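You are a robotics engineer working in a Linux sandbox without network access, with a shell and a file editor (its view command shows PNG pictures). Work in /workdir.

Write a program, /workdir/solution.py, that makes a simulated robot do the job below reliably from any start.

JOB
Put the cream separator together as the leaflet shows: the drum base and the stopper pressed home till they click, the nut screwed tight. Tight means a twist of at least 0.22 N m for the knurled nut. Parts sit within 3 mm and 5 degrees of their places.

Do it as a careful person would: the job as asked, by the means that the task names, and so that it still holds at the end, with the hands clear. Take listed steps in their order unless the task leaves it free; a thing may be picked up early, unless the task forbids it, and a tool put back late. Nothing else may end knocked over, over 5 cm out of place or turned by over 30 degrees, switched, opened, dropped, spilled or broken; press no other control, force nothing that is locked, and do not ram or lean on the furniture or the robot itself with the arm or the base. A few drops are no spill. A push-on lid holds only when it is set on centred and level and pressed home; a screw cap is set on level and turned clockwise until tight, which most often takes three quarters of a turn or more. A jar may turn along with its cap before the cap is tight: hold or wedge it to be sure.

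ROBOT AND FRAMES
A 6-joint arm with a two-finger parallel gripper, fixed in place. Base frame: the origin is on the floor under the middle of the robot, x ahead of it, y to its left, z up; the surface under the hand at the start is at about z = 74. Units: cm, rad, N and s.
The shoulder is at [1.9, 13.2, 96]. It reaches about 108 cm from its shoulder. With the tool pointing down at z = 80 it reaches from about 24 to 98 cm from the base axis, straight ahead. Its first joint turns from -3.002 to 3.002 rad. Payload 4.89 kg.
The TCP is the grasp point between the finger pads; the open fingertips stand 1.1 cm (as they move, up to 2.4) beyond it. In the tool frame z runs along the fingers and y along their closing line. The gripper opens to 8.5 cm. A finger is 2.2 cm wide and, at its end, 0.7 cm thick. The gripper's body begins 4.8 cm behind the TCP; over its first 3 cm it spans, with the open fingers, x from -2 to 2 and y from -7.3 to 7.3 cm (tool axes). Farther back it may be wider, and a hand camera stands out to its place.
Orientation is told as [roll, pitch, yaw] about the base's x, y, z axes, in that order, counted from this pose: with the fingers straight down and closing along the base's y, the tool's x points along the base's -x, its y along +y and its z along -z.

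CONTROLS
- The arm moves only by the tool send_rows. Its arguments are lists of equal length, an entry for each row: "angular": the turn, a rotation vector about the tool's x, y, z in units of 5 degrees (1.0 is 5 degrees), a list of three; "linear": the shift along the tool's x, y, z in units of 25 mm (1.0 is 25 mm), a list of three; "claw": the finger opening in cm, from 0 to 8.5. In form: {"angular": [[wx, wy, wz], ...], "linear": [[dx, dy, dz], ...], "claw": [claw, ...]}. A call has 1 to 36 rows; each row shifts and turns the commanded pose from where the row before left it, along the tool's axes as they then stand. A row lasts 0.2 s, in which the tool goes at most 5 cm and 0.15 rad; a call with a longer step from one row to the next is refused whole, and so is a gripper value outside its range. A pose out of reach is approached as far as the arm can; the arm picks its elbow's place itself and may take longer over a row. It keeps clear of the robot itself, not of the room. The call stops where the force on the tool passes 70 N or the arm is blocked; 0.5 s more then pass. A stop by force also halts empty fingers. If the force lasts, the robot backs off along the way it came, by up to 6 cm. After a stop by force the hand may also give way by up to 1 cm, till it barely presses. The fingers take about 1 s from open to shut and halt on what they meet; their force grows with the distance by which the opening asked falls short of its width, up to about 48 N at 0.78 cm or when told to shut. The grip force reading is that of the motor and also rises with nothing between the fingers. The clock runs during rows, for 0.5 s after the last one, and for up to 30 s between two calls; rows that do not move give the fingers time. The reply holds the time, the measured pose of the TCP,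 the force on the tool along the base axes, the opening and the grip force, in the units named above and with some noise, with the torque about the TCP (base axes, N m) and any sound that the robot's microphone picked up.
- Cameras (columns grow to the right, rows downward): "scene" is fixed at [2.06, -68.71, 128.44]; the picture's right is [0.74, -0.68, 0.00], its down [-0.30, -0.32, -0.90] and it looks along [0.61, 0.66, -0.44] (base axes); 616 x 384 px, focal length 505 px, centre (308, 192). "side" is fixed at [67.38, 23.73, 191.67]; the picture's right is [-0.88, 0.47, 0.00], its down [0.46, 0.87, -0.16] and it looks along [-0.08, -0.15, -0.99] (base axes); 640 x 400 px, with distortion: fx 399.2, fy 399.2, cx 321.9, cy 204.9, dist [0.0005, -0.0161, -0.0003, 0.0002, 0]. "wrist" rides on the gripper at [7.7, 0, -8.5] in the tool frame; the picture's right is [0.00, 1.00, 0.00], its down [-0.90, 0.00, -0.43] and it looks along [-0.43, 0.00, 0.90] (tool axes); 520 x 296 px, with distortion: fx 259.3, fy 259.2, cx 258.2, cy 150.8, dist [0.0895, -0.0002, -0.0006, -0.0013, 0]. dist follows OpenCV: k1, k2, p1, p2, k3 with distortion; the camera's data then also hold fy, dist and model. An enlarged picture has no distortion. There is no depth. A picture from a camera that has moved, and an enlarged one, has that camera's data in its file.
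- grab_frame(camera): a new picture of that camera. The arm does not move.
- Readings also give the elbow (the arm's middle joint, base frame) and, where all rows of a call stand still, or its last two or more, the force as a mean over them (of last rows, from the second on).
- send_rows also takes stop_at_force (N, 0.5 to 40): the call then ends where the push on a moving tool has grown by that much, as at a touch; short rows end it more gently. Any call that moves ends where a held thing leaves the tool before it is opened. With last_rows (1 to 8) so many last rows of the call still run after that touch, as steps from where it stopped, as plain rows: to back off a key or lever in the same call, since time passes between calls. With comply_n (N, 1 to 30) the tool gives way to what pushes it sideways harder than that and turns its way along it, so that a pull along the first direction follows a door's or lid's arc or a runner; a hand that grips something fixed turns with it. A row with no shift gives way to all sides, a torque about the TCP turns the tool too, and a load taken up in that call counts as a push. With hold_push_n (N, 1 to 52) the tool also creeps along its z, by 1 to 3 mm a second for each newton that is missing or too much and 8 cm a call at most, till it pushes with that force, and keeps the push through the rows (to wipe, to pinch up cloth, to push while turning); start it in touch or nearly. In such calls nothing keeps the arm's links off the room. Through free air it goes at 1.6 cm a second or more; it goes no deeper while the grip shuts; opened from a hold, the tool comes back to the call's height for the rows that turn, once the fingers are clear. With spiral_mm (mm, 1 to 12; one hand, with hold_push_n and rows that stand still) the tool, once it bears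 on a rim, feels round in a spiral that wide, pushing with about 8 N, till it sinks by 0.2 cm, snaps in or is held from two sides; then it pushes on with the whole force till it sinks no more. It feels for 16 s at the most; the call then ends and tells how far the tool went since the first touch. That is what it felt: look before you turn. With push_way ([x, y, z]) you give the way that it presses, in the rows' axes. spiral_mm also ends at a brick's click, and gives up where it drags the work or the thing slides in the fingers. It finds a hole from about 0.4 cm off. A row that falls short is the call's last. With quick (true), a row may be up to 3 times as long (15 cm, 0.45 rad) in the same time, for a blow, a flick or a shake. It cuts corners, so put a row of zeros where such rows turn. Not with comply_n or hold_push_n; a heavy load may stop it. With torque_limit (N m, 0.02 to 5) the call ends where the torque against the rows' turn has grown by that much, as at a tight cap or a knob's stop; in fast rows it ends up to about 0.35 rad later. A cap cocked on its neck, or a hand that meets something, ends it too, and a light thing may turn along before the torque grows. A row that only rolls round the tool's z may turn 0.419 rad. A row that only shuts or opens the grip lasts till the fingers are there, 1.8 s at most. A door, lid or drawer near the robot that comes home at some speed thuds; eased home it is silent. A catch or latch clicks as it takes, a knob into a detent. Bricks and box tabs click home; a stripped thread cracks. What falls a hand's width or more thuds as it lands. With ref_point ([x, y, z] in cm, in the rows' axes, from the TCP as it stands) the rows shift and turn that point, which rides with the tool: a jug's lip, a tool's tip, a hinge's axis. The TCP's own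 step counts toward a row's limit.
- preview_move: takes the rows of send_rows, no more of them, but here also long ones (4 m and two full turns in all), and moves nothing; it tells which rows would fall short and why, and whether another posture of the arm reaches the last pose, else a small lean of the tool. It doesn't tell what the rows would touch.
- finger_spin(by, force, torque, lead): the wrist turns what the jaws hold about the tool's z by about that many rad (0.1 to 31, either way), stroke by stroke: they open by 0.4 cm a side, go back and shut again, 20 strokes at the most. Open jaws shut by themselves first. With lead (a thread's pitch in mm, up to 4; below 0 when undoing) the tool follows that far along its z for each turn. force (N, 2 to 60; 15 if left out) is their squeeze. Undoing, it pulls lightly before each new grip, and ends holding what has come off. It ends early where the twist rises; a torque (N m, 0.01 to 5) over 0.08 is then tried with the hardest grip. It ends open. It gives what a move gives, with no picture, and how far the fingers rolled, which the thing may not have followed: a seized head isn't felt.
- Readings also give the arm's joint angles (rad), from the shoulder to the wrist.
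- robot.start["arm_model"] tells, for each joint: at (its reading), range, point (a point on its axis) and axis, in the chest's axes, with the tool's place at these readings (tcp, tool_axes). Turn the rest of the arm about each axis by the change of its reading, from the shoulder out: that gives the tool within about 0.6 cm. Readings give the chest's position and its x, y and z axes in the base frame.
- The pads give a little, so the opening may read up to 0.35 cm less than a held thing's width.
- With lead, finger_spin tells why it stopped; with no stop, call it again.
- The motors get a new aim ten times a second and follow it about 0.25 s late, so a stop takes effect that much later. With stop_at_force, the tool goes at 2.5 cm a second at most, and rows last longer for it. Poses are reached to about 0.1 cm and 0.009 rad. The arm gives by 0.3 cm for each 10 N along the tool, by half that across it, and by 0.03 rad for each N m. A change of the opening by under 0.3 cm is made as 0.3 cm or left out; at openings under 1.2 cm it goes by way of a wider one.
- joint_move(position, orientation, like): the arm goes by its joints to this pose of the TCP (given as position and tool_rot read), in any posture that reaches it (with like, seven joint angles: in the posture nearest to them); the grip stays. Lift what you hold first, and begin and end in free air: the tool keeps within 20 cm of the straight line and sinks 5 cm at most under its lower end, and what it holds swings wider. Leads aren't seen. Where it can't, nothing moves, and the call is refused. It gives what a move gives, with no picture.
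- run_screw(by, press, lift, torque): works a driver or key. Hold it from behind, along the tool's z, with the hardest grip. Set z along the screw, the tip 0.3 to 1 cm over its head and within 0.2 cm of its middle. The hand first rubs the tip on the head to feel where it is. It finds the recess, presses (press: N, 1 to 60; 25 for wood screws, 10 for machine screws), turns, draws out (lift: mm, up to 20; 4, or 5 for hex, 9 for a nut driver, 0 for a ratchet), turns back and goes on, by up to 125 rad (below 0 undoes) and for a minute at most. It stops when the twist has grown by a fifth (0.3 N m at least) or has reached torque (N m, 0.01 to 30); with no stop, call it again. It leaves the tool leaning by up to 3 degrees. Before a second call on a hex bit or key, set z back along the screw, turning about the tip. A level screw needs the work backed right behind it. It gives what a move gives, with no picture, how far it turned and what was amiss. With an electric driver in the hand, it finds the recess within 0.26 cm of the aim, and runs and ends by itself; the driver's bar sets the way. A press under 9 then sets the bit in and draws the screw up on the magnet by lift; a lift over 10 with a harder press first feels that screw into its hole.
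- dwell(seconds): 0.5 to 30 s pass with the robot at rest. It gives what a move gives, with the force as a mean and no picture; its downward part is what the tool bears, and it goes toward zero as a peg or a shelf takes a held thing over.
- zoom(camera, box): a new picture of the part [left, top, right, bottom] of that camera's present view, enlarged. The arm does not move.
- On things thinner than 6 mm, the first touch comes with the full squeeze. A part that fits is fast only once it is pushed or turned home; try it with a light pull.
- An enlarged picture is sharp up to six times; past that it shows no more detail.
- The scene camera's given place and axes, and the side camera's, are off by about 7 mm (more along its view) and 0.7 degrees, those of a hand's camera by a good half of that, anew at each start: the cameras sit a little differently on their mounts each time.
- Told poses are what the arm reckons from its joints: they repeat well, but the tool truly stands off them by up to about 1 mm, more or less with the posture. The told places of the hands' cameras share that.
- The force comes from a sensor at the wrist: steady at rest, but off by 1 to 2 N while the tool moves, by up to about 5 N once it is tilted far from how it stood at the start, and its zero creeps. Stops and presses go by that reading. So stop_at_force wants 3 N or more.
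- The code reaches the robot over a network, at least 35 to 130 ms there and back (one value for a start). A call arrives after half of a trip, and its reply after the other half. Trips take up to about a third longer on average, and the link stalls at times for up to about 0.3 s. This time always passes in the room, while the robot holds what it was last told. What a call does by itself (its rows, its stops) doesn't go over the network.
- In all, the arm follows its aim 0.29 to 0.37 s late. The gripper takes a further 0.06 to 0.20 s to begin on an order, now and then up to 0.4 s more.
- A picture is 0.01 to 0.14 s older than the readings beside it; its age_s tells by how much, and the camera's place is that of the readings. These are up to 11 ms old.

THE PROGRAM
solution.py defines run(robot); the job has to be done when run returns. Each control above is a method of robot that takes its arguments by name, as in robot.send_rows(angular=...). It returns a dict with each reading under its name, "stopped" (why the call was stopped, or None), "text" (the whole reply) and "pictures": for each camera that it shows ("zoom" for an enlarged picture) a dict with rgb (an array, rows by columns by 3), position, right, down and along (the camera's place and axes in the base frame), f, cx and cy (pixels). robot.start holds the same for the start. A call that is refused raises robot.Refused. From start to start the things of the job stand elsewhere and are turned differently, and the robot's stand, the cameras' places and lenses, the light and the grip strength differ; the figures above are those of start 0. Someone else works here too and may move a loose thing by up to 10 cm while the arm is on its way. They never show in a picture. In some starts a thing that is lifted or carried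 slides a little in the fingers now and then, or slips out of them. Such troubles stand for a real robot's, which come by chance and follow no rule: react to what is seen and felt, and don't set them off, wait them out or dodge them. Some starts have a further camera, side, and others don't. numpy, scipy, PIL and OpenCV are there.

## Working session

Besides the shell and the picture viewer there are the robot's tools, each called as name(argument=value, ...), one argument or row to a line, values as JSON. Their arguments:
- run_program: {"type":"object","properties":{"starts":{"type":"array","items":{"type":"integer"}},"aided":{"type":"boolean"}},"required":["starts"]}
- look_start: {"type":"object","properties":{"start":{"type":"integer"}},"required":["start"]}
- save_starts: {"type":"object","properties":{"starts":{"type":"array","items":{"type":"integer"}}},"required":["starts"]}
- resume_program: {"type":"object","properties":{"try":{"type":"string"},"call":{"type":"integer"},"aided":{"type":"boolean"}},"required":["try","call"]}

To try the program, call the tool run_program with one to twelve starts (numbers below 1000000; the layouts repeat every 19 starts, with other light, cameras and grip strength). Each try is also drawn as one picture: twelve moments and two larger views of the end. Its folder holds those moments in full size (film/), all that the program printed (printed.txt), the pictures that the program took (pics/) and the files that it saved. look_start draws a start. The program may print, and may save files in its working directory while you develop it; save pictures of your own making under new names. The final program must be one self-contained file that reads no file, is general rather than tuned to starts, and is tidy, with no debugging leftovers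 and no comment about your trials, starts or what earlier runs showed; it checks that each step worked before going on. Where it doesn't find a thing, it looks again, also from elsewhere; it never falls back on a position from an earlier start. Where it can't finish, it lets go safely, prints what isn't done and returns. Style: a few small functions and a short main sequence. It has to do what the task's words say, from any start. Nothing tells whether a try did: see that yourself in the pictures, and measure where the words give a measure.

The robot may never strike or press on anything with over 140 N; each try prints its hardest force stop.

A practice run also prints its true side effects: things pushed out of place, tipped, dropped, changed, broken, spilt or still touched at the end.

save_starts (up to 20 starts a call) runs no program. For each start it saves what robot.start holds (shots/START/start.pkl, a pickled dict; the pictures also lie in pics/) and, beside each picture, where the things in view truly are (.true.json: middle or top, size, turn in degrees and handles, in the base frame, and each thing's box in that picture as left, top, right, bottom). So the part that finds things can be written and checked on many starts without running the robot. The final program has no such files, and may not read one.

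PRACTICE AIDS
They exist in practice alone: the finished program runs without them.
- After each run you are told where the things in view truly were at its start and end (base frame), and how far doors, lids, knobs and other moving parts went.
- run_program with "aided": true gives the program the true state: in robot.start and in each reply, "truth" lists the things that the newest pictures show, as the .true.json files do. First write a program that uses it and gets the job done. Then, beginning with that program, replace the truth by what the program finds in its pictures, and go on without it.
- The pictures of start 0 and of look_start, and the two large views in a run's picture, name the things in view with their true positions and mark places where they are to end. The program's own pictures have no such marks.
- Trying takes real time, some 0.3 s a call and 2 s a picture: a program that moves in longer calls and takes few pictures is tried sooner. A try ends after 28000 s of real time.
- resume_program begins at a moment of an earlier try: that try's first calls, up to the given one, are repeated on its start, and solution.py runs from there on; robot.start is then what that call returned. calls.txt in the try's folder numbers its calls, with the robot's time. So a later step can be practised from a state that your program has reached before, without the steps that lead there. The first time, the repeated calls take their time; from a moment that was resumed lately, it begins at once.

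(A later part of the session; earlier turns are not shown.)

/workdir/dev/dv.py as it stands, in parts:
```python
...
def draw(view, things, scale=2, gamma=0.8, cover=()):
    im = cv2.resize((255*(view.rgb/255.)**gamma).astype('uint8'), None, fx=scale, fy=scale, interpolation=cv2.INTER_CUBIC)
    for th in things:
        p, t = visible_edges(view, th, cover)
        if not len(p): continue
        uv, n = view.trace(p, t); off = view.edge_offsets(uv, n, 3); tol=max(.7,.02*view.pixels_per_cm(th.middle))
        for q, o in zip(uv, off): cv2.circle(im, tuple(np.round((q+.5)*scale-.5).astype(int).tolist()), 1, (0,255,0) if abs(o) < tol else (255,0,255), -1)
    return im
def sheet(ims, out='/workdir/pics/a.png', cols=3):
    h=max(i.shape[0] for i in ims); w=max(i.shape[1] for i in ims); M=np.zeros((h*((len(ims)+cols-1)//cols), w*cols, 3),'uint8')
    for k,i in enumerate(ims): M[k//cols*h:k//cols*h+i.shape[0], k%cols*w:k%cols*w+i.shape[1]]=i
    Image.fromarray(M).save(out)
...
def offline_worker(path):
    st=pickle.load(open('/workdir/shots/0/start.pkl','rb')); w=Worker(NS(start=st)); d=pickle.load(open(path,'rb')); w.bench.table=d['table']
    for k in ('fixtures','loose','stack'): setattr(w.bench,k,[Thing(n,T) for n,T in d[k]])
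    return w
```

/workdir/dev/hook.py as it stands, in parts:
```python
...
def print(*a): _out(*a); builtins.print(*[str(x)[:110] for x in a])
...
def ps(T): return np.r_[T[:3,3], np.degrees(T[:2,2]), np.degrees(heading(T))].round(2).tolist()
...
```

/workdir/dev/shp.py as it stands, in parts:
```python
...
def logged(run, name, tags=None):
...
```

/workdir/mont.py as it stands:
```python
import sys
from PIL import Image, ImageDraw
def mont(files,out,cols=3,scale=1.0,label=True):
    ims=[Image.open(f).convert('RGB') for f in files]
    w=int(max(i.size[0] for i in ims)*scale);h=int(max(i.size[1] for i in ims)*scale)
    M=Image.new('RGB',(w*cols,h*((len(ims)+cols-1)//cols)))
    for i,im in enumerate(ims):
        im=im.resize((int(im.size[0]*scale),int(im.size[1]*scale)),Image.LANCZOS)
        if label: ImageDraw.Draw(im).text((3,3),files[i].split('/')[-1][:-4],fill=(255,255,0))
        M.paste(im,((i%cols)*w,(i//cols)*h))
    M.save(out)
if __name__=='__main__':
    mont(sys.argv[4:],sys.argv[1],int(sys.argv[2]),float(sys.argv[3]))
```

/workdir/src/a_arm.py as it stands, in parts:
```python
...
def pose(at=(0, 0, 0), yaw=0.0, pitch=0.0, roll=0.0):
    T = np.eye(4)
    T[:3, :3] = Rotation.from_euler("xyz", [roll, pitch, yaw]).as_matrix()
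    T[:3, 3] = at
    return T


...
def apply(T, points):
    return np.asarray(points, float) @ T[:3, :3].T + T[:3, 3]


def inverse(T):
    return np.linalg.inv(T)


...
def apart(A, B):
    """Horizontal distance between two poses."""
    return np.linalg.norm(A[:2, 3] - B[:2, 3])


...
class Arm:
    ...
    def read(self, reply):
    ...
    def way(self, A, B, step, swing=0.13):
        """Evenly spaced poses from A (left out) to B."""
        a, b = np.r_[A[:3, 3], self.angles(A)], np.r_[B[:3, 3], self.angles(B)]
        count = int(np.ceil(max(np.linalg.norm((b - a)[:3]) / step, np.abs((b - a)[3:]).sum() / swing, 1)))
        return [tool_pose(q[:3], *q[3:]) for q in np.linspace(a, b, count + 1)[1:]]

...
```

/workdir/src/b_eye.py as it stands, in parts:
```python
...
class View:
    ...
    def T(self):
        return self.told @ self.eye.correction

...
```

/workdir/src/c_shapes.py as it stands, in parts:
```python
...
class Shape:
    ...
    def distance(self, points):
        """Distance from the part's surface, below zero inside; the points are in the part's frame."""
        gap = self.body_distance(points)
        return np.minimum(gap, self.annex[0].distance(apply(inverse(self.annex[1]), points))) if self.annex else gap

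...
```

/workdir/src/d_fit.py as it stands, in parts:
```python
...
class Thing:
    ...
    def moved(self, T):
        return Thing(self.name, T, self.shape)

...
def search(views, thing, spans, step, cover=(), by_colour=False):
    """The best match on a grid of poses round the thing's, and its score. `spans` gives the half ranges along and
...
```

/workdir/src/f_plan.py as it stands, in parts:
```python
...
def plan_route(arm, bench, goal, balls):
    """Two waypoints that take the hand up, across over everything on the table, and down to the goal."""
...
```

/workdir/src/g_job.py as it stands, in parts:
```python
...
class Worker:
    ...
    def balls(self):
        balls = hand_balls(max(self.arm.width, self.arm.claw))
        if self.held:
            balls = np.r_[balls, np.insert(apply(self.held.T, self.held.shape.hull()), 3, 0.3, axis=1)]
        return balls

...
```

run_program(
  starts=[4,5,6,7,8,9,10,11,12,13,14,17],
)

```text
start 4: the simulator could not run this start; take another

start 5: the simulator could not run this start; take another

start 6: the program ran to its end; ended at 1140 s after 445 calls; force stops 0; side effects: none; picture: runs/026_start6/film.png
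truly, at the start (base frame, cm): sealing ring middle [68.7, 33.9, 75.9], turned -64.0 degrees; cone disc middle [43.3, 39.6, 77.1], turned -87.0 degrees; cone disc middle [43.7, 31.1, 77.1], turned -87.0 degrees; cone disc middle [44.1, 22.6, 77.1], turned -87.0 degrees; cone disc middle [44.5, 14.1, 77.1], turned -87.0 degrees; cone disc middle [51.8, 40.0, 77.1], turned -87.0 degrees; cone disc middle [52.2, 31.5, 77.1], turned -87.0 degrees; cone disc middle [52.6, 23.0, 77.1], turned -87.0 degrees; top disc middle [53.0, 14.5, 77.5], turned -87.0 degrees; drum hood middle [65.5, 21.9, 77.0], turned -117.0 degrees; skim milk spout middle [47.2, -15.5, 76.9], turned 6.0 degrees; cream spout middle [44.5, -42.6, 76.1], turned -146.0 degrees; float chamber middle [64.6, -20.3, 75.9], turned -95.0 degrees; yellow float middle [81.1, -19.0, 74.8], turned 173.0 degrees; milk bowl middle [68.5, -41.1, 77.5], turned 153.0 degrees; drum base middle [70.5, 10.3, 77.9], turned 169.0 degrees
truly, at the end (base frame, cm): sealing ring middle [58.9, 0.0, 83.1], turned -70.0 degrees; cone disc middle [58.9, 0.0, 86.3], turned -85.0 degrees; cone disc middle [58.9, 0.0, 85.6], turned -85.0 degrees; cone disc middle [58.9, 0.0, 84.9], turned -86.0 degrees; cone disc middle [59.0, 0.0, 84.1], turned -88.0 degrees; cone disc middle [58.9, 0.0, 86.0], turned -85.0 degrees; cone disc middle [58.9, 0.0, 85.2], turned -85.0 degrees; cone disc middle [58.9, 0.0, 84.5], turned -87.0 degrees; top disc middle [59.0, 0.0, 87.1], turned -85.0 degrees; drum hood middle [59.0, 0.0, 86.3], turned -117.0 degrees; skim milk spout middle [57.9, 2.8, 84.7], turned 111.0 degrees; cream spout middle [58.2, -2.2, 88.9], turned -110.0 degrees; float chamber middle [59.0, -0.1, 92.1], turned -94.0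 degrees; yellow float middle [59.0, 0.0, 92.3], turned 173.0 degrees; milk bowl middle [59.0, 0.0, 96.7], turned 153.0 degrees; drum base middle [59.0, 0.0, 86.3], turned 169.0 degrees
The skim milk spout is not in its place yet.
The skim milk spout is not in its place yet.
Going over it again, as the milk bowl is not where it was.
The separator is put together.

start 7: the program ran to its end; ended at 368 s after 154 calls; force stops 0; side effects: none; picture: runs/026_start7/film.png
truly, at the start (base frame, cm): sealing ring middle [65.2, 28.6, 75.9], turned -90.0 degrees; cone disc middle [45.3, 38.7, 77.1], turned -91.0 degrees; cone disc middle [45.2, 30.2, 77.1], turned -91.0 degrees; cone disc middle [45.1, 21.7, 77.1], turned -91.0 degrees; cone disc middle [44.9, 13.2, 77.1], turned -91.0 degrees; cone disc middle [53.8, 38.6, 77.1], turned -91.0 degrees; cone disc middle [53.7, 30.1, 77.1], turned -91.0 degrees; cone disc middle [53.6, 21.6, 77.1], turned -91.0 degrees; top disc middle [53.4, 13.1, 77.5], turned -91.0 degrees; drum hood middle [72.3, 19.1, 77.0], turned -99.0 degrees; skim milk spout middle [51.6, -22.5, 76.9], turned 108.0 degrees; cream spout middle [51.9, -49.8, 76.1], turned 111.0 degrees; float chamber middle [46.2, -1.7, 75.9], turned 19.0 degrees; yellow float middle [82.0, -11.2, 74.8], turned -110.0 degrees; milk bowl middle [73.7, -32.6, 77.5], turned 32.0 degrees; drum base middle [68.4, 8.7, 77.9], turned -85.0 degrees
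truly, at the end (base frame, cm): sealing ring middle [59.0, -5.0, 83.1], turned -94.0 degrees; cone disc middle [45.3, 38.7, 77.1], turned -91.0 degrees; cone disc middle [45.2, 30.2, 77.1], turned -91.0 degrees; cone disc middle [45.1, 21.7, 77.1], turned -91.0 degrees; cone disc middle [59.0, -5.0, 84.1], turned -91.0 degrees; cone disc middle [53.8, 38.6, 77.1], turned -91.0 degrees; cone disc middle [53.7, 30.1, 77.1], turned -91.0 degrees; cone disc middle [59.0, -5.0, 84.5], turned -92.0 degrees; top disc middle [53.4, 13.1, 77.5], turned -91.0 degrees; drum hood middle [72.3, 19.1, 77.0], turned -99.0 degrees; skim milk spout middle [51.6, -22.5, 76.9], turned 108.0 degrees; cream spout middle [51.9, -49.8, 76.1], turned 111.0 degrees; float chamber middle [46.2, -1.7, 75.9], turned 19.0 degrees; yellow float middle [82.0, -11.2, 74.8], turned -110.0 degrees; milk bowl middle [73.7, -32.6, 77.5], turned 32.0 degrees; drum base middle [59.0, -5.0, 86.3], turned -86.0 degrees
The cone disc is not in its place yet.
The cone disc is not in its place yet.
Going over it again, as there is no room to take the cone disc.
Going over it again, as there is no room to take the cone disc.
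Going over it again, as there is no room to take the cone disc.
Stopped, as the cone disc could not be put in place. Not put on: cone disc, cone disc, cone disc, cone disc, c

start 8: the program ran to its end; ended at 1530 s after 642 calls; force stops 0; side effects: none; picture: runs/026_start8/film.png
truly, at the start (base frame, cm): sealing ring middle [77.7, 28.7, 75.9], turned -104.0 degrees; cone disc middle [53.5, 33.6, 77.1], turned -89.0 degrees; cone disc middle [53.7, 25.1, 77.1], turned -89.0 degrees; cone disc middle [53.8, 16.6, 77.1], turned -89.0 degrees; cone disc middle [53.9, 8.1, 77.1], turned -89.0 degrees; cone disc middle [62.0, 33.7, 77.1], turned -89.0 degrees; cone disc middle [62.2, 25.2, 77.1], turned -89.0 degrees; cone disc middle [62.3, 16.7, 77.1], turned -89.0 degrees; top disc middle [62.4, 8.2, 77.5], turned -89.0 degrees; drum hood middle [80.4, 11.1, 77.0], turned -85.0 degrees; skim milk spout middle [58.9, -25.8, 76.9], turned -170.0 degrees; cream spout middle [64.0, -46.5, 76.1], turned -154.0 degrees; float chamber middle [90.5, -22.6, 75.9], turned -76.0 degrees; yellow float middle [77.9, -21.9, 74.8], turned -169.0 degrees; milk bowl middle [85.3, -48.6, 77.5], turned -70.0 degrees; drum base middle [54.2, -8.5, 77.9], turned -128.0 degrees
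truly, at the end (base frame, cm): sealing ring middle [69.0, -10.0, 83.1], turned -98.0 degrees; cone disc middle [69.0, -10.0, 86.3], turned -87.0 degrees; cone disc middle [69.0, -10.0, 85.6], turned -87.0 degrees; cone disc middle [69.0, -10.0, 84.8], turned -88.0 degrees; cone disc middle [68.9, -10.0, 84.1], turned -90.0 degrees; cone disc middle [69.0, -10.0, 85.9], turned -87.0 degrees; cone disc middle [69.0, -10.0, 85.2], turned -87.0 degrees; cone disc middle [68.9, -10.0, 84.5], turned -90.0 degrees; top disc middle [69.0, -10.0, 87.1], turned -87.0 degrees; drum hood middle [69.1, -10.0, 86.3], turned -85.0 degrees; skim milk spout middle [68.0, -7.2, 84.7], turned 110.0 degrees; cream spout middle [68.3, -12.2, 88.9], turned -109.0 degrees; float chamber middle [69.0, -10.1, 92.1], turned -76.0 degrees; yellow float middle [69.0, -10.0, 92.3], turned -169.0 degrees; milk bowl middle [69.1, -10.1, 96.7], turned -70.0 degrees; drum base middle [69.0, -10.0, 86.3], turned -127.0 degrees
The sealing ring is not in its place yet.
Going over it again, as the sealing ring is not to be seen.
The sealing ring is not in its place yet.
Going over it again, as the sealing ring is not to be seen.
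The top disc is not in its place yet.
Going over it again, as the top disc is not to be seen.
The separator is put together.

start 9: the program ran to its end; ended at 1171 s after 456 calls; force stops 0; side effects: none; picture: runs/026_start9/film.png
truly, at the start (base frame, cm): sealing ring middle [66.8, 35.8, 75.9], turned -100.0 degrees; cone disc middle [45.2, 40.2, 77.1], turned -93.0 degrees; cone disc middle [44.8, 31.7, 77.1], turned -93.0 degrees; cone disc middle [44.4, 23.2, 77.1], turned -93.0 degrees; cone disc middle [44.0, 14.7, 77.1], turned -93.0 degrees; cone disc middle [53.6, 39.8, 77.1], turned -93.0 degrees; cone disc middle [53.2, 31.3, 77.1], turned -93.0 degrees; cone disc middle [52.8, 22.8, 77.1], turned -93.0 degrees; top disc middle [52.4, 14.3, 77.5], turned -93.0 degrees; drum hood middle [69.7, 23.5, 77.0], turned -27.0 degrees; skim milk spout middle [55.2, -19.0, 76.9], turned 40.0 degrees; cream spout middle [44.4, -42.0, 76.1], turned 126.0 degrees; float chamber middle [79.2, -20.6, 75.9], turned 66.0 degrees; yellow float middle [70.8, -7.9, 74.8], turned 173.0 degrees; milk bowl middle [67.0, -42.6, 77.5], turned -33.0 degrees; drum base middle [65.7, 11.6, 77.9], turned -55.0 degrees
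truly, at the end (base frame, cm): sealing ring middle [59.0, -0.1, 83.1], turned -66.0 degrees; cone disc middle [59.0, -0.1, 86.3], turned -91.0 degrees; cone disc middle [59.0, -0.1, 85.6], turned -91.0 degrees; cone disc middle [59.0, -0.1, 84.8], turned -93.0 degrees; cone disc middle [59.0, -0.1, 84.1], turned -92.0 degrees; cone disc middle [59.0, -0.1, 85.9], turned -91.0 degrees; cone disc middle [59.0, -0.1, 85.2], turned -91.0 degrees; cone disc middle [59.0, -0.1, 84.5], turned -92.0 degrees; top disc middle [59.0, 0.0, 87.1], turned -91.0 degrees; drum hood middle [59.0, 0.1, 86.3], turned -28.0 degrees; skim milk spout middle [57.7, 2.7, 84.7], turned 112.0 degrees; cream spout middle [57.6, -2.0, 88.9], turned -123.0 degrees; float chamber middle [58.9, -0.1, 92.1], turned 56.0 degrees; yellow float middle [58.9, -0.1, 92.3], turned 161.0 degrees; milk bowl middle [59.0, 0.0, 96.7], turned -31.0 degrees; drum base middle [59.0, 0.0, 86.3], turned -56.0 degrees
Going over it again, as the stopper can only be set on from a better place.
Going over it again, as the stopper doesn't sit right in the fingers.
Going over it again, as the stopper doesn't sit right in the fingers.
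The separator is put together.

start 10: the simulator could not run this start; take another

start 11: the program ran to its end; ended at 1365 s after 526 calls; force stops 0; side effects: none; picture: runs/026_start11/film.png
truly, at the start (base frame, cm): sealing ring middle [69.4, 33.5, 75.9], turned -88.0 degrees; cone disc middle [48.5, 39.5, 77.1], turned -85.0 degrees; cone disc middle [49.2, 31.0, 77.1], turned -85.0 degrees; cone disc middle [49.9, 22.6, 77.1], turned -85.0 degrees; cone disc middle [50.6, 14.1, 77.1], turned -85.0 degrees; cone disc middle [57.0, 40.2, 77.1], turned -85.0 degrees; cone disc middle [57.7, 31.7, 77.1], turned -85.0 degrees; cone disc middle [58.4, 23.3, 77.1], turned -85.0 degrees; top disc middle [59.1, 14.8, 77.5], turned -85.0 degrees; drum hood middle [77.4, 20.4, 77.0], turned -90.0 degrees; skim milk spout middle [58.7, -19.6, 76.9], turned -59.0 degrees; cream spout middle [59.4, -46.0, 76.1], turned -93.0 degrees; float chamber middle [50.0, -0.4, 75.9], turned 22.0 degrees; yellow float middle [75.6, -22.8, 74.8], turned 42.0 degrees; milk bowl middle [81.3, -40.9, 77.5], turned -147.0 degrees; drum base middle [75.2, 9.2, 77.9], turned -109.0 degrees
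truly, at the end (base frame, cm): sealing ring middle [64.1, 0.0, 83.1], turned -88.0 degrees; cone disc middle [64.1, 0.0, 86.3], turned -83.0 degrees; cone disc middle [64.0, 0.0, 85.6], turned -83.0 degrees; cone disc middle [64.1, 0.0, 84.9], turned -84.0 degrees; cone disc middle [64.1, 0.0, 84.2], turned -92.0 degrees; cone disc middle [64.1, 0.0, 86.0], turned -83.0 degrees; cone disc middle [64.1, 0.0, 85.2], turned -83.0 degrees; cone disc middle [64.1, 0.0, 84.5], turned -85.0 degrees; top disc middle [64.0, 0.0, 87.1], turned -83.0 degrees; drum hood middle [64.1, 0.0, 86.3], turned -90.0 degrees; skim milk spout middle [63.1, 2.9, 84.7], turned 109.0 degrees; cream spout middle [63.3, -2.0, 88.9], turned -110.0 degrees; float chamber middle [64.1, 0.0, 92.1], turned 22.0 degrees; yellow float middle [64.1, 0.0, 92.3], turned 42.0 degrees; milk bowl middle [64.1, 0.0, 96.7], turned -147.0 degrees; drum base middle [64.0, 0.0, 86.3], turned -109.0 degrees
The skim milk spout is not in its place yet.
Going over it again, as there is no room to take the stopper.
Going over it again, as there is no room to take the stopper.
Going over it again, as there is no room to take the stopper.
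Going over it again, as there is no room to take the stopper.
Going over it again, as there is no room to take the stopper.
Stopped, as the stopper could not be put in place. Not put on: stopper.

start 12: the program ran to its end; ended at 1497 s after 577 calls; force stops 0; side effects: none; picture: runs/026_start12/film.png
truly, at the start (base frame, cm): sealing ring middle [76.2, 28.8, 75.9], turned -79.0 degrees; cone disc middle [52.8, 35.1, 77.1], turned -89.0 degrees; cone disc middle [52.8, 26.6, 77.1], turned -89.0 degrees; cone disc middle [52.9, 18.1, 77.1], turned -89.0 degrees; cone disc middle [53.0, 9.6, 77.1], turned -89.0 degrees; cone disc middle [61.3, 35.2, 77.1], turned -89.0 degrees; cone disc middle [61.3, 26.7, 77.1], turned -89.0 degrees; cone disc middle [61.4, 18.2, 77.1], turned -89.0 degrees; top disc middle [61.5, 9.7, 77.5], turned -89.0 degrees; drum hood middle [98.2, -10.2, 77.0], turned -166.0 degrees; skim milk spout middle [57.2, -29.0, 76.9], turned -50.0 degrees; cream spout middle [57.9, -53.0, 76.1], turned 35.0 degrees; float chamber middle [76.4, -27.4, 75.9], turned -93.0 degrees; yellow float middle [77.1, 0.4, 74.8], turned -122.0 degrees; milk bowl middle [78.7, -43.1, 77.5], turned 0.0 degrees; drum base middle [55.1, -3.3, 77.9], turned -19.0 degrees
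truly, at the end (base frame, cm): sealing ring middle [68.9, -9.9, 83.1], turned 157.0 degrees; cone disc middle [69.0, -10.0, 86.3], turned -85.0 degrees; cone disc middle [68.9, -10.0, 85.6], turned -85.0 degrees; cone disc middle [68.9, -10.0, 84.8], turned -86.0 degrees; cone disc middle [68.9, -10.0, 84.1], turned -88.0 degrees; cone disc middle [69.0, -10.0, 85.9], turned -85.0 degrees; cone disc middle [68.9, -10.0, 85.2], turned -85.0 degrees; cone disc middle [68.9, -10.0, 84.5], turned -87.0 degrees; top disc middle [68.9, -10.0, 87.1], turned -89.0 degrees; drum hood middle [68.9, -10.0, 86.3], turned -166.0 degrees; skim milk spout middle [68.0, -7.2, 84.7], turned 110.0 degrees; cream spout middle [68.1, -12.2, 88.9], turned -112.0 degrees; float chamber middle [69.1, -10.2, 92.1], turned -93.0 degrees; yellow float middle [69.1, -10.2, 92.3], turned -122.0 degrees; milk bowl middle [69.1, -10.3, 96.7], turned -2.0 degrees; drum base middle [69.0, -10.0, 86.3], turned -19.0 degrees
The top disc is not in its place yet.
Going over it again, as the top disc is not to be seen.
The skim milk spout is not in its place yet.
Going over it again, as the skim milk spout is not to be seen.
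Going over it again, as the stopper is not where it was.
Going over it again, as the stopper is not where it was.
Going over it again, as the stopper is not where it was.
Going over it again, as the stopper is not where it was.
Going over it again, as the stopper is not where it was.
Stopped, as the stopper could not be put in place. Not put on: stopper.

start 13: the simulator could not run this start; take another

start 14: the simulator could not run this start; take another

start 17: the program ran to its end; ended at 954 s after 363 calls; force stops 0; side effects: none; picture: runs/026_start17/film.png
truly, at the start (base frame, cm): sealing ring middle [82.0, 26.6, 75.9], turned -82.0 degrees; cone disc middle [58.7, 32.0, 77.1], turned -84.0 degrees; cone disc middle [59.6, 23.5, 77.1], turned -84.0 degrees; cone disc middle [60.5, 15.1, 77.1], turned -84.0 degrees; cone disc middle [61.5, 6.6, 77.1], turned -84.0 degrees; cone disc middle [67.1, 32.9, 77.1], turned -84.0 degrees; cone disc middle [68.1, 24.5, 77.1], turned -84.0 degrees; cone disc middle [69.0, 16.0, 77.1], turned -84.0 degrees; top disc middle [69.9, 7.6, 77.5], turned -84.0 degrees; drum hood middle [82.1, 14.1, 77.0], turned -67.0 degrees; skim milk spout middle [65.7, -29.5, 76.9], turned -42.0 degrees; cream spout middle [69.5, -49.7, 76.1], turned -54.0 degrees; float chamber middle [90.6, -23.9, 75.9], turned 15.0 degrees; yellow float middle [93.2, -7.3, 74.8], turned 154.0 degrees; milk bowl middle [97.8, -48.6, 77.5], turned -65.0 degrees; drum base middle [59.6, -12.8, 77.9], turned 45.0 degrees
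truly, at the end (base frame, cm): sealing ring middle [74.1, -10.0, 83.1], turned -86.0 degrees; cone disc middle [74.0, -10.0, 86.3], turned -80.0 degrees; cone disc middle [74.0, -10.0, 85.6], turned -80.0 degrees; cone disc middle [74.0, -10.0, 84.9], turned -81.0 degrees; cone disc middle [74.0, -10.0, 84.1], turned -82.0 degrees; cone disc middle [74.0, -10.0, 86.0], turned -80.0 degrees; cone disc middle [74.0, -10.0, 85.2], turned -80.0 degrees; cone disc middle [74.0, -10.0, 84.5], turned -82.0 degrees; top disc middle [74.0, -10.0, 87.1], turned -80.0 degrees; drum hood middle [74.1, -10.1, 86.3], turned -66.0 degrees; skim milk spout middle [72.7, -7.4, 84.7], turned 115.0 degrees; cream spout middle [69.5, -49.7, 76.1], turned -54.0 degrees; float chamber middle [90.6, -23.9, 75.9], turned 15.0 degrees; yellow float middle [93.2, -7.3, 74.8], turned 154.0 degrees; milk bowl middle [97.8, -48.6, 77.5], turned -65.0 degrees; drum base middle [74.0, -10.0, 86.3], turned 45.0 degrees
The skim milk spout is not in its place yet.
The skim milk spout is not in its place yet.
The skim milk spout is not in its place yet.
The skim milk spout is not in its place yet.
The skim milk spout is not in its place yet.
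Stopped, as the skim milk spout could not be put in place. Not put on: skim milk spout, cream spout, float cha
```

```bash
cd /workdir; echo 6; grep -A400 "sight skim" runs/026_start6/notes.txt | head -50 | cut -c1-150; echo 17;  grep -A400 "sight skim" runs/026_start17/notes.txt | head -24 | cut -c1-150; echo 9; grep -A400 "sight cream" runs/026_start9/notes.txt | cut -c1-150
```

```text
6
#61 sight skim milk spout 0.85 d [0.03, 0.05, 0.1] rot [-0.0, -0.0, 0.2]
#62 hold skim milk spout 0.86 d [-0.09, 0.04, -0.12] rot [0.5, 1.0, -3.5]
#63 hold skim milk spout 0.85 d [-0.09, -0.04, 0.01] rot [-0.3, 0.4, -1.1]
   lowered 0.19 [t802 F[-0.3, 0.4, 4.5] w0.41  ]
#65 inspect skim milk spout 0.74 d [-0.01, -0.0, 0.03] rot [-0.0, -0.2, -0.7]
The skim milk spout is not in its place yet.
#66 sight skim milk spout 0.72 d [0.01, 0.04, -0.02] rot [0.0, 0.0, 3.6]
#67 hold skim milk spout 0.76 d [-0.03, -0.04, 0.0] rot [0.3, 0.3, -3.4]
#68 hold skim milk spout 0.78 d [0.04, -0.04, -0.02] rot [-0.0, -0.3, -4.6]
   lowered 0.19 [t840 F[0.5, -0.9, 2.3] w0.41  ]
#70 inspect skim milk spout 0.75 d [0.0, -0.1, 0.0] rot [0.1, -0.0, -0.7]
The skim milk spout is not in its place yet.
#71 sight skim milk spout 0.84 d [0.02, 0.03, 0.01] rot [-0.0, 0.0, 0.7]
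#72 hold skim milk spout 0.87 d [-0.19, -0.05, -0.04] rot [-0.4, -0.2, -0.8]
#73 hold skim milk spout 0.83 d [0.04, -0.01, -0.0] rot [-0.0, 0.0, 2.3]
   lowered 0.19 [t880 F[-0.8, -0.5, 3.7] w0.41  ]
#75 inspect skim milk spout 0.81 d [-0.06, -0.01, -0.02] rot [-0.1, -0.1, 0.8]
#76 sight cream spout 0.44 d [0.03, 0.07, 0.07] rot [-0.0, 0.0, -4.6]
#79 study cream spout 0.78 d [0.03, 0.06, 0.08] rot [-0.1, -0.0, 0.1]
#80 hold cream spout 0.82 d [-0.05, 0.05, -0.02] rot [0.1, 0.2, 0.5]
#81 hold cream spout 0.85 d [-0.01, 0.02, 0.04] rot [0.1, 0.1, -0.1]
   lowered 0.22 [t933 F[-0.8, 0.3, 3.5] w0.64  ]
#83 inspect cream spout 0.78 d [0.01, -0.09, -0.04] rot [-0.1, 0.1, -0.0]
#84 sight float chamber 0.89 d [0.03, 0.06, 0.06] rot [0.0, 0.0, 0.0]
#85 hold float chamber 0.88 d [-0.15, -0.03, -0.01] rot [0.0, -0.1, -0.0]
#86 hold float chamber 0.88 d [0.02, 0.01, -0.03] rot [-0.0, -0.0, -0.0]
   lowered 0.18 [t968 F[0.4, 0.5, 2.8] w0.28  ]
#88 inspect float chamber 0.88 d [-0.06, -0.05, 0.01] rot [-0.0, 0.1, -0.0]
#89 sight float 0.84 d [-0.02, 0.08, 0.04] rot [0.0, -0.0, -0.0]
#90 hold float 0.83 d [-0.07, 0.05, 0.02] rot [0.1, 0.1, 0.0]
#91 hold float 0.90 d [0.01, -0.01, 0.04] rot [-0.1, -0.1, 0.0]
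   lowered 0.19 [t1006 F[-0.7, -0.6, 4.8] w4.76  ]
#93 inspect float 0.69 d [0.02, 0.0, -0.03] rot [0.1, -0.5, 0.0]
#94 sight milk bowl 0.09 d [-1.09, 1.21, -0.0] rot [-0.0, 0.0, -0.0]
Going over it again, as the milk bowl is not where it was.
   trouble [t1022 F[0.0, -0.2, -0.2] w2.00  ]
#95 sight milk bowl 0.97 d [0.03, 0.06, 0.03] rot [0.0, 0.0, -0.0]
#96 hold milk bowl 0.87 d [0.03, 0.06, -0.01] rot [0.2, 0.1, -0.0]
#97 hold milk bowl 0.85 d [0.03, -0.0, -0.01] rot [0.2, -0.0, -0.0]
   lowered 0.18 [t1059 F[0.0, 0.1, 0.4] w0.48 7: touch; the commanded pose now lies on the row's ]
#99 inspect milk bowl 0.96 d [-0.04, 0.03, 0.01] rot [-0.0, 0.0, -0.0]
#100 sight stopper 0.67 d [0.03, 0.02, 0.03] rot [-0.0, 0.0, 0.8]
#101 hold stopper 0.76 d [0.0, 0.04, 0.03] rot [-0.6, -1.5, 0.0]
#102 hold stopper 0.79 d [0.05, 0.05, 0.1] rot [0.0, -0.3, -0.0]
   lowered 0.32 [t1102 F[0.3, -0.3, 3.2] w2.32 18: touch; the commanded pose now lies on the row' ]
   in hand 0.09 [t1104 F[-0.7, -0.8, 18.7] w2.32  ]
   click 15 -0.08 [t1118 F[-0.4, -0.4, 13.9] w0.00  ]
   click 25 -0.09 [t1120 F[-1.2, 0.0, 24.7] w0.00  ]
   click 35 -0.17 [t1123 F[-3.2, 0.9, 34.6] w0.00  ['heard: snap']]
#104 inspect stopper 0.72 d [-0.06, 0.03, -0.06] rot [-0.2, 0.3, -0.0]
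17
#63 sight skim milk spout 0.87 d [0.01, -0.03, 0.06] rot [-0.0, 0.0, 0.2]
#64 hold skim milk spout 0.86 d [0.14, -0.28, 0.07] rot [-0.3, 0.9, 5.4]
#65 hold skim milk spout 0.84 d [0.06, 0.03, 0.06] rot [0.1, 0.1, 4.4]
   lowered 0.25 [t798 F[0.8, -0.6, 0.1] w0.49 23: touch; the commanded pose now lies on the row' ]
#67 inspect skim milk spout 0.76 d [0.04, 0.11, -0.02] rot [0.2, 0.0, 1.9]
The skim milk spout is not in its place yet.
#68 sight skim milk spout 0.79 d [0.02, -0.04, 0.03] rot [-0.0, -0.0, 0.2]
#69 hold skim milk spout 0.77 d [0.03, -0.26, -0.01] rot [0.1, 0.1, -5.7]
#70 hold skim milk spout 0.76 d [0.01, -0.06, -0.01] rot [-0.1, -0.1, -4.6]
   lowered 0.18 [t834 F[-2.0, 0.8, 5.0] w0.41  ]
#72 inspect skim milk spout 0.76 d [-0.08, -0.01, -0.03] rot [0.0, -0.6, -1.7]
The skim milk spout is not in its place yet.
#73 sight skim milk spout 0.78 d [0.02, -0.03, 0.01] rot [0.0, 0.0, 4.3]
#74 hold skim milk spout 0.79 d [0.29, -0.14, 0.15] rot [0.9, -0.3, 2.3]
#75 hold skim milk spout 0.77 d [0.04, -0.01, 0.01] rot [0.1, -0.1, -5.7]
   lowered 0.20 [t870 F[-1.7, 1.3, 2.9] w0.43 23: touch; the commanded pose now lies on the row' ]
#77 inspect skim milk spout 0.75 d [-0.04, 0.08, 0.01] rot [0.3, -0.6, -1.5]
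The skim milk spout is not in its place yet.
#78 sight skim milk spout 0.78 d [0.04, -0.02, -0.0] rot [-0.0, 0.0, 0.1]
#79 hold skim milk spout 0.79 d [0.15, -0.01, 0.04] rot [-0.1, -0.3, 5.7]
#80 hold skim milk spout 0.74 d [-0.01, 0.03, 0.05] rot [-0.0, -0.2, -2.3]
   lowered 0.18 [t906 F[-2.6, 0.4, 6.5] w0.51  ]
#82 inspect skim milk spout 0.69 d [0.03, 0.03, -0.04] rot [-0.0, 0.6, 0.8]
The skim milk spout is not in its place yet.
9
#66 sight cream spout 0.83 d [-0.01, 0.07, 0.06] rot [-0.0, 0.0, 0.1]
#67 hold cream spout 0.83 d [0.01, 0.04, 0.02] rot [0.1, 0.1, 0.4]
#68 hold cream spout 0.78 d [0.02, 0.02, 0.01] rot [-0.1, -0.1, 0.0]
   lowered 0.23 [t806 F[0.6, 0.0, 0.8] w0.58 13: touch; the commanded pose now lies on the row' ]
#70 inspect cream spout 0.74 d [0.01, -0.05, 0.01] rot [-0.1, -0.2, -0.3]
#71 sight float chamber 0.88 d [-0.01, 0.03, 0.05] rot [0.0, -0.0, 0.0]
#72 hold float chamber 0.86 d [0.1, 0.14, 0.01] rot [-0.0, -0.2, 0.0]
#73 hold float chamber 0.81 d [0.01, 0.02, -0.02] rot [0.2, -0.2, 0.0]
   lowered 0.15 [t844 F[-0.6, 0.6, 4.2] w0.38  ]
#75 inspect float chamber 0.85 d [0.0, -0.07, 0.02] rot [-0.1, 0.0, 0.0]
#76 sight float 0.80 d [-0.06, 0.04, 0.06] rot [0.0, 0.0, -0.0]
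#77 hold float 0.80 d [0.02, -0.0, 0.05] rot [0.1, 0.1, -0.0]
#78 hold float 0.83 d [-0.01, -0.03, -0.03] rot [-0.2, -0.1, 0.0]
   lowered 0.15 [t880 F[0.7, 0.0, 2.3] w4.80  ]
#80 inspect float 0.86 d [0.06, -0.05, -0.0] rot [0.7, 0.1, 0.0]
#81 sight milk bowl 0.92 d [0.02, 0.01, 0.06] rot [-0.0, 0.0, -0.0]
#82 hold milk bowl 0.92 d [0.14, -0.21, -0.03] rot [-0.1, -0.0, 0.0]
#83 hold milk bowl 0.89 d [0.01, 0.04, -0.04] rot [0.2, -0.3, -0.0]
   lowered 0.16 [t916 F[0.4, 0.6, 3.5] w0.35  ]
#85 inspect milk bowl 0.94 d [0.02, -0.12, -0.02] rot [-0.1, 0.0, 0.0]
#86 sight stopper 0.45 d [0.02, 0.01, 0.0] rot [-0.0, 0.0, 0.2]
#89 study stopper 0.49 d [-0.02, -0.03, 0.36] rot [-4.8, 0.7, 0.0]
#90 hold stopper 0.59 d [-0.17, -0.11, 0.46] rot [-1.3, 2.2, 0.0]
Going over it again, as the stopper can only be set on from a better place.
   trouble [t953 F[0.5, 1.1, -1.9] w2.40  ]
#91 sight stopper 0.54 d [-0.02, 0.07, 0.0] rot [0.0, -0.0, -0.3]
#94 study stopper 0.60 d [-0.03, 0.05, -0.06] rot [4.2, -0.3, 0.2]
#95 hold stopper 0.00 d [0.0, 0.0, 0.0] rot [0.0, 0.0, 0.0]
#96 hold stopper 0.00 d [0.0, 0.0, 0.0] rot [0.0, 0.0, 0.0]
Going over it again, as the stopper doesn't sit right in the fingers.
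   trouble [t1022 F[0.3, -0.4, -0.5] w2.40  ]
#97 sight stopper 0.94 d [-0.32, 0.29, 0.0] rot [0.0, -0.0, -3.3]
#98 hold stopper 0.00 d [0.0, 0.0, 0.0] rot [0.0, -0.0, 0.0]
#99 hold stopper 0.00 d [0.0, 0.0, 0.0] rot [0.0, -0.0, 0.0]
Going over it again, as the stopper doesn't sit right in the fingers.
   trouble [t1076 F[0.2, -0.6, -2.1] w2.37  ]
#100 sight stopper 0.75 d [-0.01, 0.03, 0.04] rot [-0.0, 0.0, -0.4]
#101 hold stopper 0.94 d [-0.06, 0.04, -0.04] rot [0.1, 0.1, 0.0]
#102 hold stopper 0.84 d [0.08, 0.03, 0.08] rot [0.0, -0.4, 0.0]
   lowered 0.30 [t1130 F[-0.2, 2.0, 1.8] w2.30 18: touch; the commanded pose now lies on the row' ]
   in hand -0.02 [t1132 F[0.3, 1.4, 17.5] w2.30  ['heard: snap']]
#104 inspect stopper 0.58 d [-0.07, -0.26, -0.02] rot [-0.6, 0.1, 0.0]
#106 inspect milk bowl 0.88 d [-0.05, -0.23, 0.01] rot [0.1, -0.0, 0.0]
#108 inspect milk bowl 0.91 d [0.04, -0.04, 0.03] rot [-0.0, -0.1, -0.0]
The separator is put together.
```

```bash
cd /workdir && c=runs/026_start9; python3 mont.py pics/a.png 4 0.8 $c/d070.jpg $c/d074.jpg $c/d075.jpg $c/d078.jpg $c/d079.jpg $c/d083.jpg $c/d084.jpg $c/d085.jpg $c/d086.jpg $c/d087.jpg $c/d088.jpg $c/d090.jpg $c/d091.jpg $c/d095.jpg $c/d105.jpg $c/d107.jpg
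```

```text
(no output)
```

View /workdir/pics/a.png

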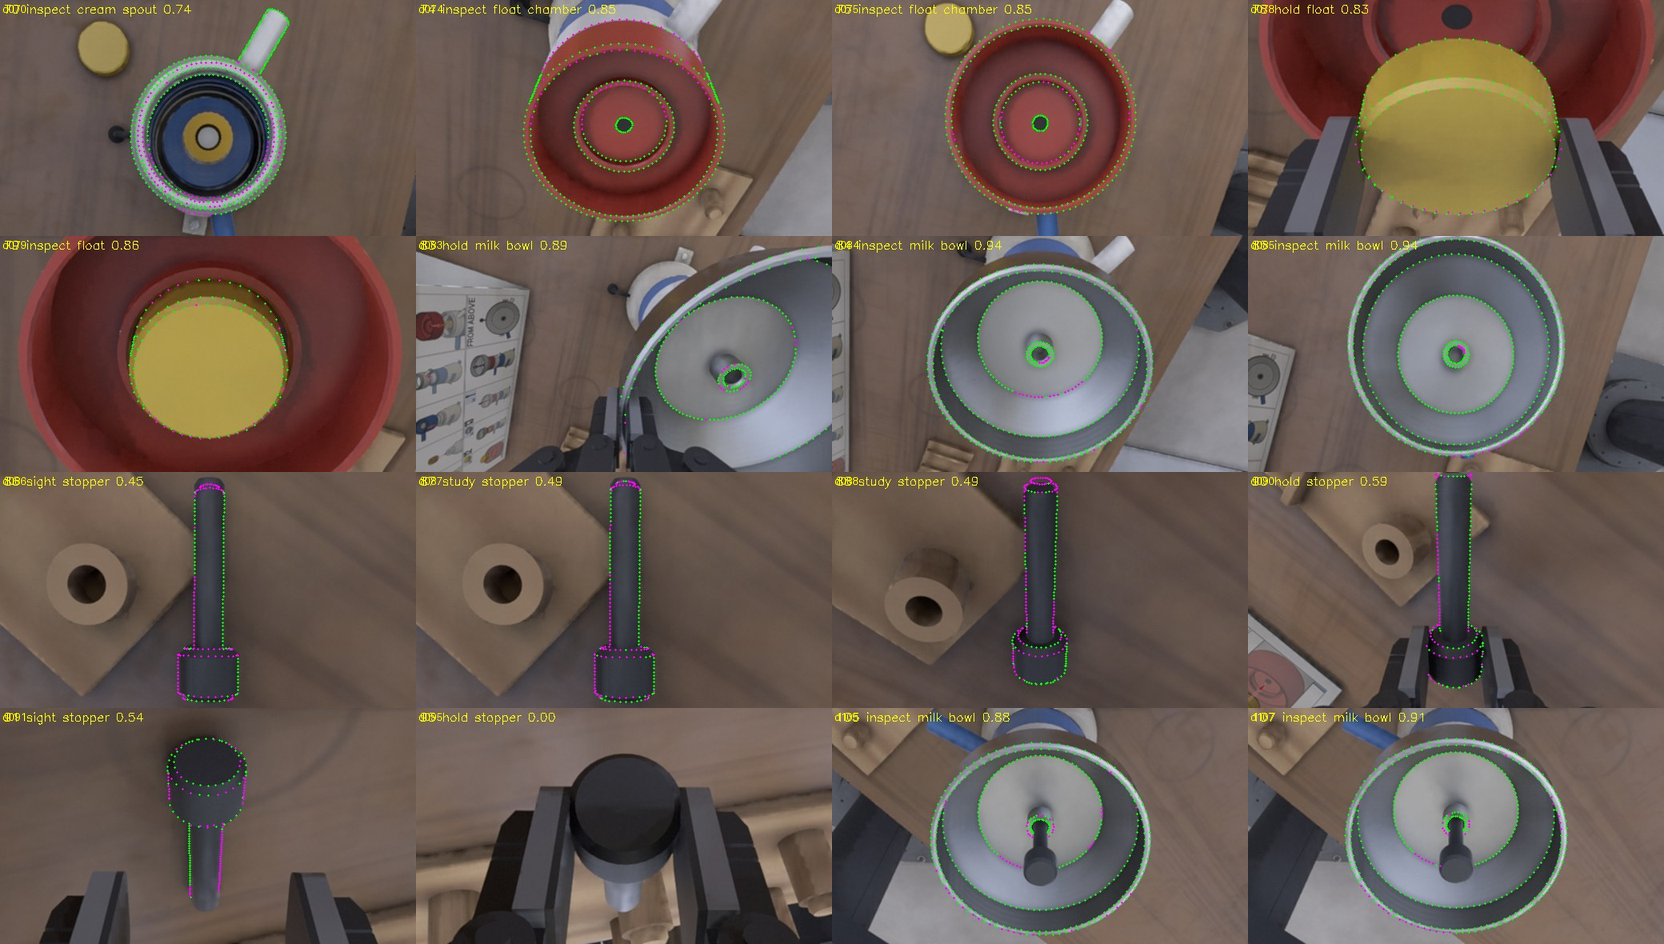

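```bash
cd /workdir && cat > dev/x8.py <<'E'
exec(open('dev/shp.py').read())
r='026_start9'; sp=logged(r,'cream spout',['inspect'])[-1].thing
for n in ('float chamber','milk bowl','stopper'):
    for e in logged(r,n,['inspect','hold']):
        cover=[c for c in e.cover if c.name!='cream spout']+[e.thing]
        res=[]
        for yaw in np.arange(-20,20,.5):
            g=sp.moved(sp.T@pose(yaw=np.radians(yaw))); res.append((search(e.views,g.pipe,np.zeros(6),.1,cover)[1],yaw))
        print(n,e.tag,np.round(max(res),2),ps(e.thing.T))
E
python3 dev/x8.py; awk '$2>925 && $2<1180' runs/026_start9/calls.txt | tr '\n' ';' | sed 's/ s send_rows//g' | cut -c1-1200
```

```text
float chamber hold [ 0.  19.5] [79.33, -20.46, 78.04, -0.03, 0.25, 0.0]
float chamber hold [0.98 0.5 ] [58.99, 0.11, 92.52, -0.16, -0.14, 0.06]
float chamber inspect [0.83 0.  ] [58.99, -0.06, 90.29, 0.04, 0.08, -0.07]
milk bowl hold [ 0.  19.5] [67.14, -42.71, 78.1, -0.22, 0.07, 0.06]
milk bowl hold [0.4 1.5] [59.06, -0.04, 95.61, -0.11, -0.05, 0.06]
milk bowl inspect [  0.76 -13.  ] [59.0, -0.11, 93.25, 0.02, 0.14, -0.07]
milk bowl inspect [ 0.  19.5] [58.93, -0.22, 93.28, -0.01, -0.07, -0.07]
milk bowl inspect [ 0.  19.5] [59.03, -0.03, 93.3, -0.09, 0.02, -0.07]
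stopper hold [ 0.  19.5] [62.5, 45.51, 79.43, 47.86, 31.5, -60.27]
stopper hold [ 0.  19.5] [60.98, 23.92, 78.43, 57.0, -0.46, 36.05]
stopper hold [ 0.  19.5] [60.98, 23.92, 78.43, 57.0, -0.46, 36.05]
stopper hold [ 0.  19.5] [64.92, 15.3, 78.59, 42.6, 37.92, 41.68]
stopper hold [ 0.  19.5] [64.92, 15.3, 78.59, 42.6, 37.92, 41.68]
stopper hold [ 0.  19.5] [62.31, 14.86, 78.61, 38.22, 42.32, 49.9]
stopper hold [ 0.  19.5] [59.1, -0.03, 101.83, -0.07, 0.04, 48.7]
stopper inspect [ 0.  19.5] [58.92, -0.25, 94.45, 0.11, 0.61, -0.07]
360 926.5;361 926.7 s zoom;362 932.7;363 933.0 s zoom;364 936.4;365 936.6 s zoom;366 939.4;367 939.6 s zoom;368 943.5;369 945.0;370 946.4;371 949.2;372 950.9;373 952.9;374 953.1 s zoom;375 954.6 s dwell;376 956.1;377 961.7;378 964.5;379 965.9;380 968.2;381 972.3;382 972.5 s zoom;383 982.5;384 982.8 s zoom;385 991.4;386 996.2;387 996.4 s zoom;388 1004.7;389 1007.9;390 1008.1 s zoom;391 1014.3;392 1015.7;393 1018.4;394 1019.8;395 1021.9;396 1022.1 s zoom;397 1023.5 s dwell;398 1025.0;399 1035.1;400 1041.5;401 1044.4;402 1045.8;403 1048.0;404 1056.1;405 1056.3 s zoom;406 1066.1;407 1066.4 s zoom;408 1068.0;409 1069.5;410 1072.3;411 1074.0;412 1076.0;413 1076.3 s zoom;414 1077.7 s dwell;415 1079.2;416 1082.9;417 1085.7;418 1087.2;419 1089.4;420 1097.1;421 1097.3 s zoom;422 1106.7;423 1106.9 s zoom;424 1108.6;425 1111.4;426 1112.9;427 1114.9;428 1115.1 s zoom;429 1122.4;430 1122.7 s zoom;431 1124.2;432 1125.6;433 1129.9;434 1132.0;435 1133.6;436 1135.6;437 1139.5;438 1139.7 s zoom;439 1142.4;440 1142.7 s zoom;441 1145.9;442 1146.1 s zoom;443 1149.2;444 1149.4 s zoom;445 1152.6;446 1155.2;447 1156.9;448 1158.3;449 1159.7;450 1161.0;451 1163.2;452 1166.1;453 1166.3 s zoom;454 1169.4;455 1
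```

View /workdir/runs/026_start9/film.png

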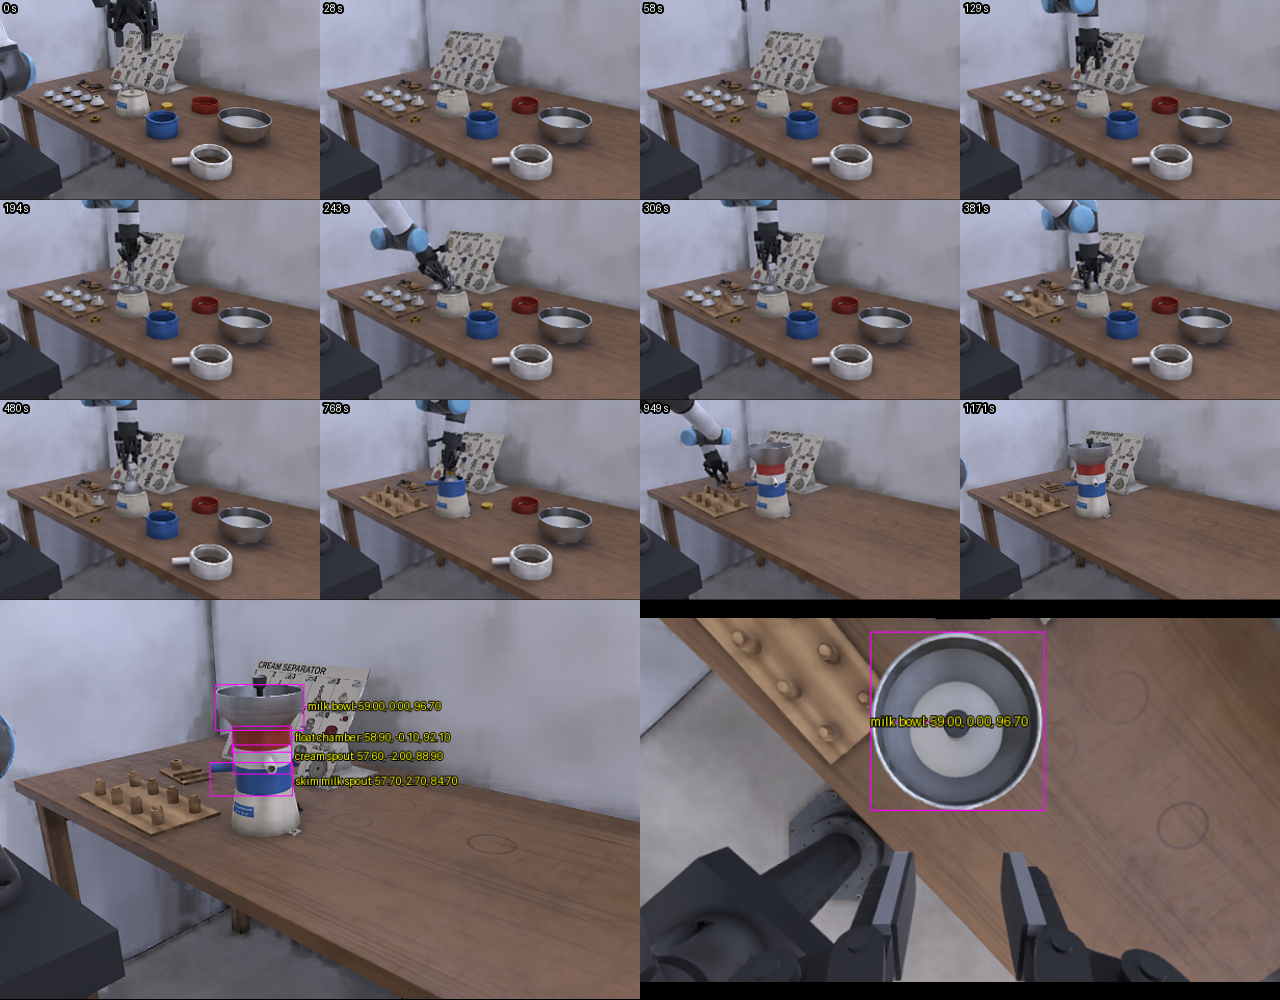

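```bash
cd /workdir && cat > dev/x9.py <<'E'
exec(open('dev/shp.py').read())
r='026_start9'; sp=logged(r,'cream spout',['inspect'])[-1].thing
e=logged(r,'milk bowl',['hold'])
v=e[1].views[0]
im=draw(v,[sp.moved(sp.T@pose(yaw=np.radians(y))).pipe for y in (0,)],3)[:300,700:1560]; im2=draw(v,[sp.moved(sp.T@pose(yaw=np.radians(y))).pipe for y in (-13,)],3)[:300,700:1560]
sheet([im,im2],cols=2)
w=offline_worker(f'runs/{r}/bench.pkl'); b=w.bench; b.loose=[t for t in b.loose if t.name=='stopper']; b.stack=[c for c in e[1].cover if apart(c.T,sp.T)<1]
w.arm.aim=e[0].views[0].tool; w.arm.width=w.arm.claw=.4; w.held=e[0].thing.moved(inverse(w.arm.aim)@e[0].thing.T); goal=v.tool
wp=plan_route(w.arm,b,goal,w.balls()); print([ps(x) for x in [w.arm.aim,*wp,goal]])
poses=sum([w.arm.way(A,B,1) for A,B in zip([w.arm.aim]+wp,wp+[goal])],[])
print(np.round([sp.distance(apply(T@w.held.T,w.held.shape.skin)).min() for T in poses],1))
E
python3 dev/x9.py
```

```text
[[74.49, -40.53, 85.52, 0.11, 0.03, -74.92], [74.49, -40.53, 94.52, 0.11, 0.03, -74.92], [66.45, 2.11, 108.02, -0.28, -0.07, -74.92], [66.45, 2.11, 103.02, -0.28, -0.07, -74.92]]
[8.2 8.  8.  8.  8.  8.  8.  8.  8.  8.  8.  8.  8.  8.  8.  8.  8.  8.
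 8.  8.  8.  8.1 8.1 8.2 8.3 8.3 8.4 8.4 8.4 8.2 8.1 8.  8.  8.  8.  8.
 8.  7.8 7.3 6.9 6.6 6.5 6.5 6.6 6.7 6.9 7.2 7.5 7.8 8.  8.  8.  8.  8.
 8.  8.  7.6 6.6 5.6 4.6]
```

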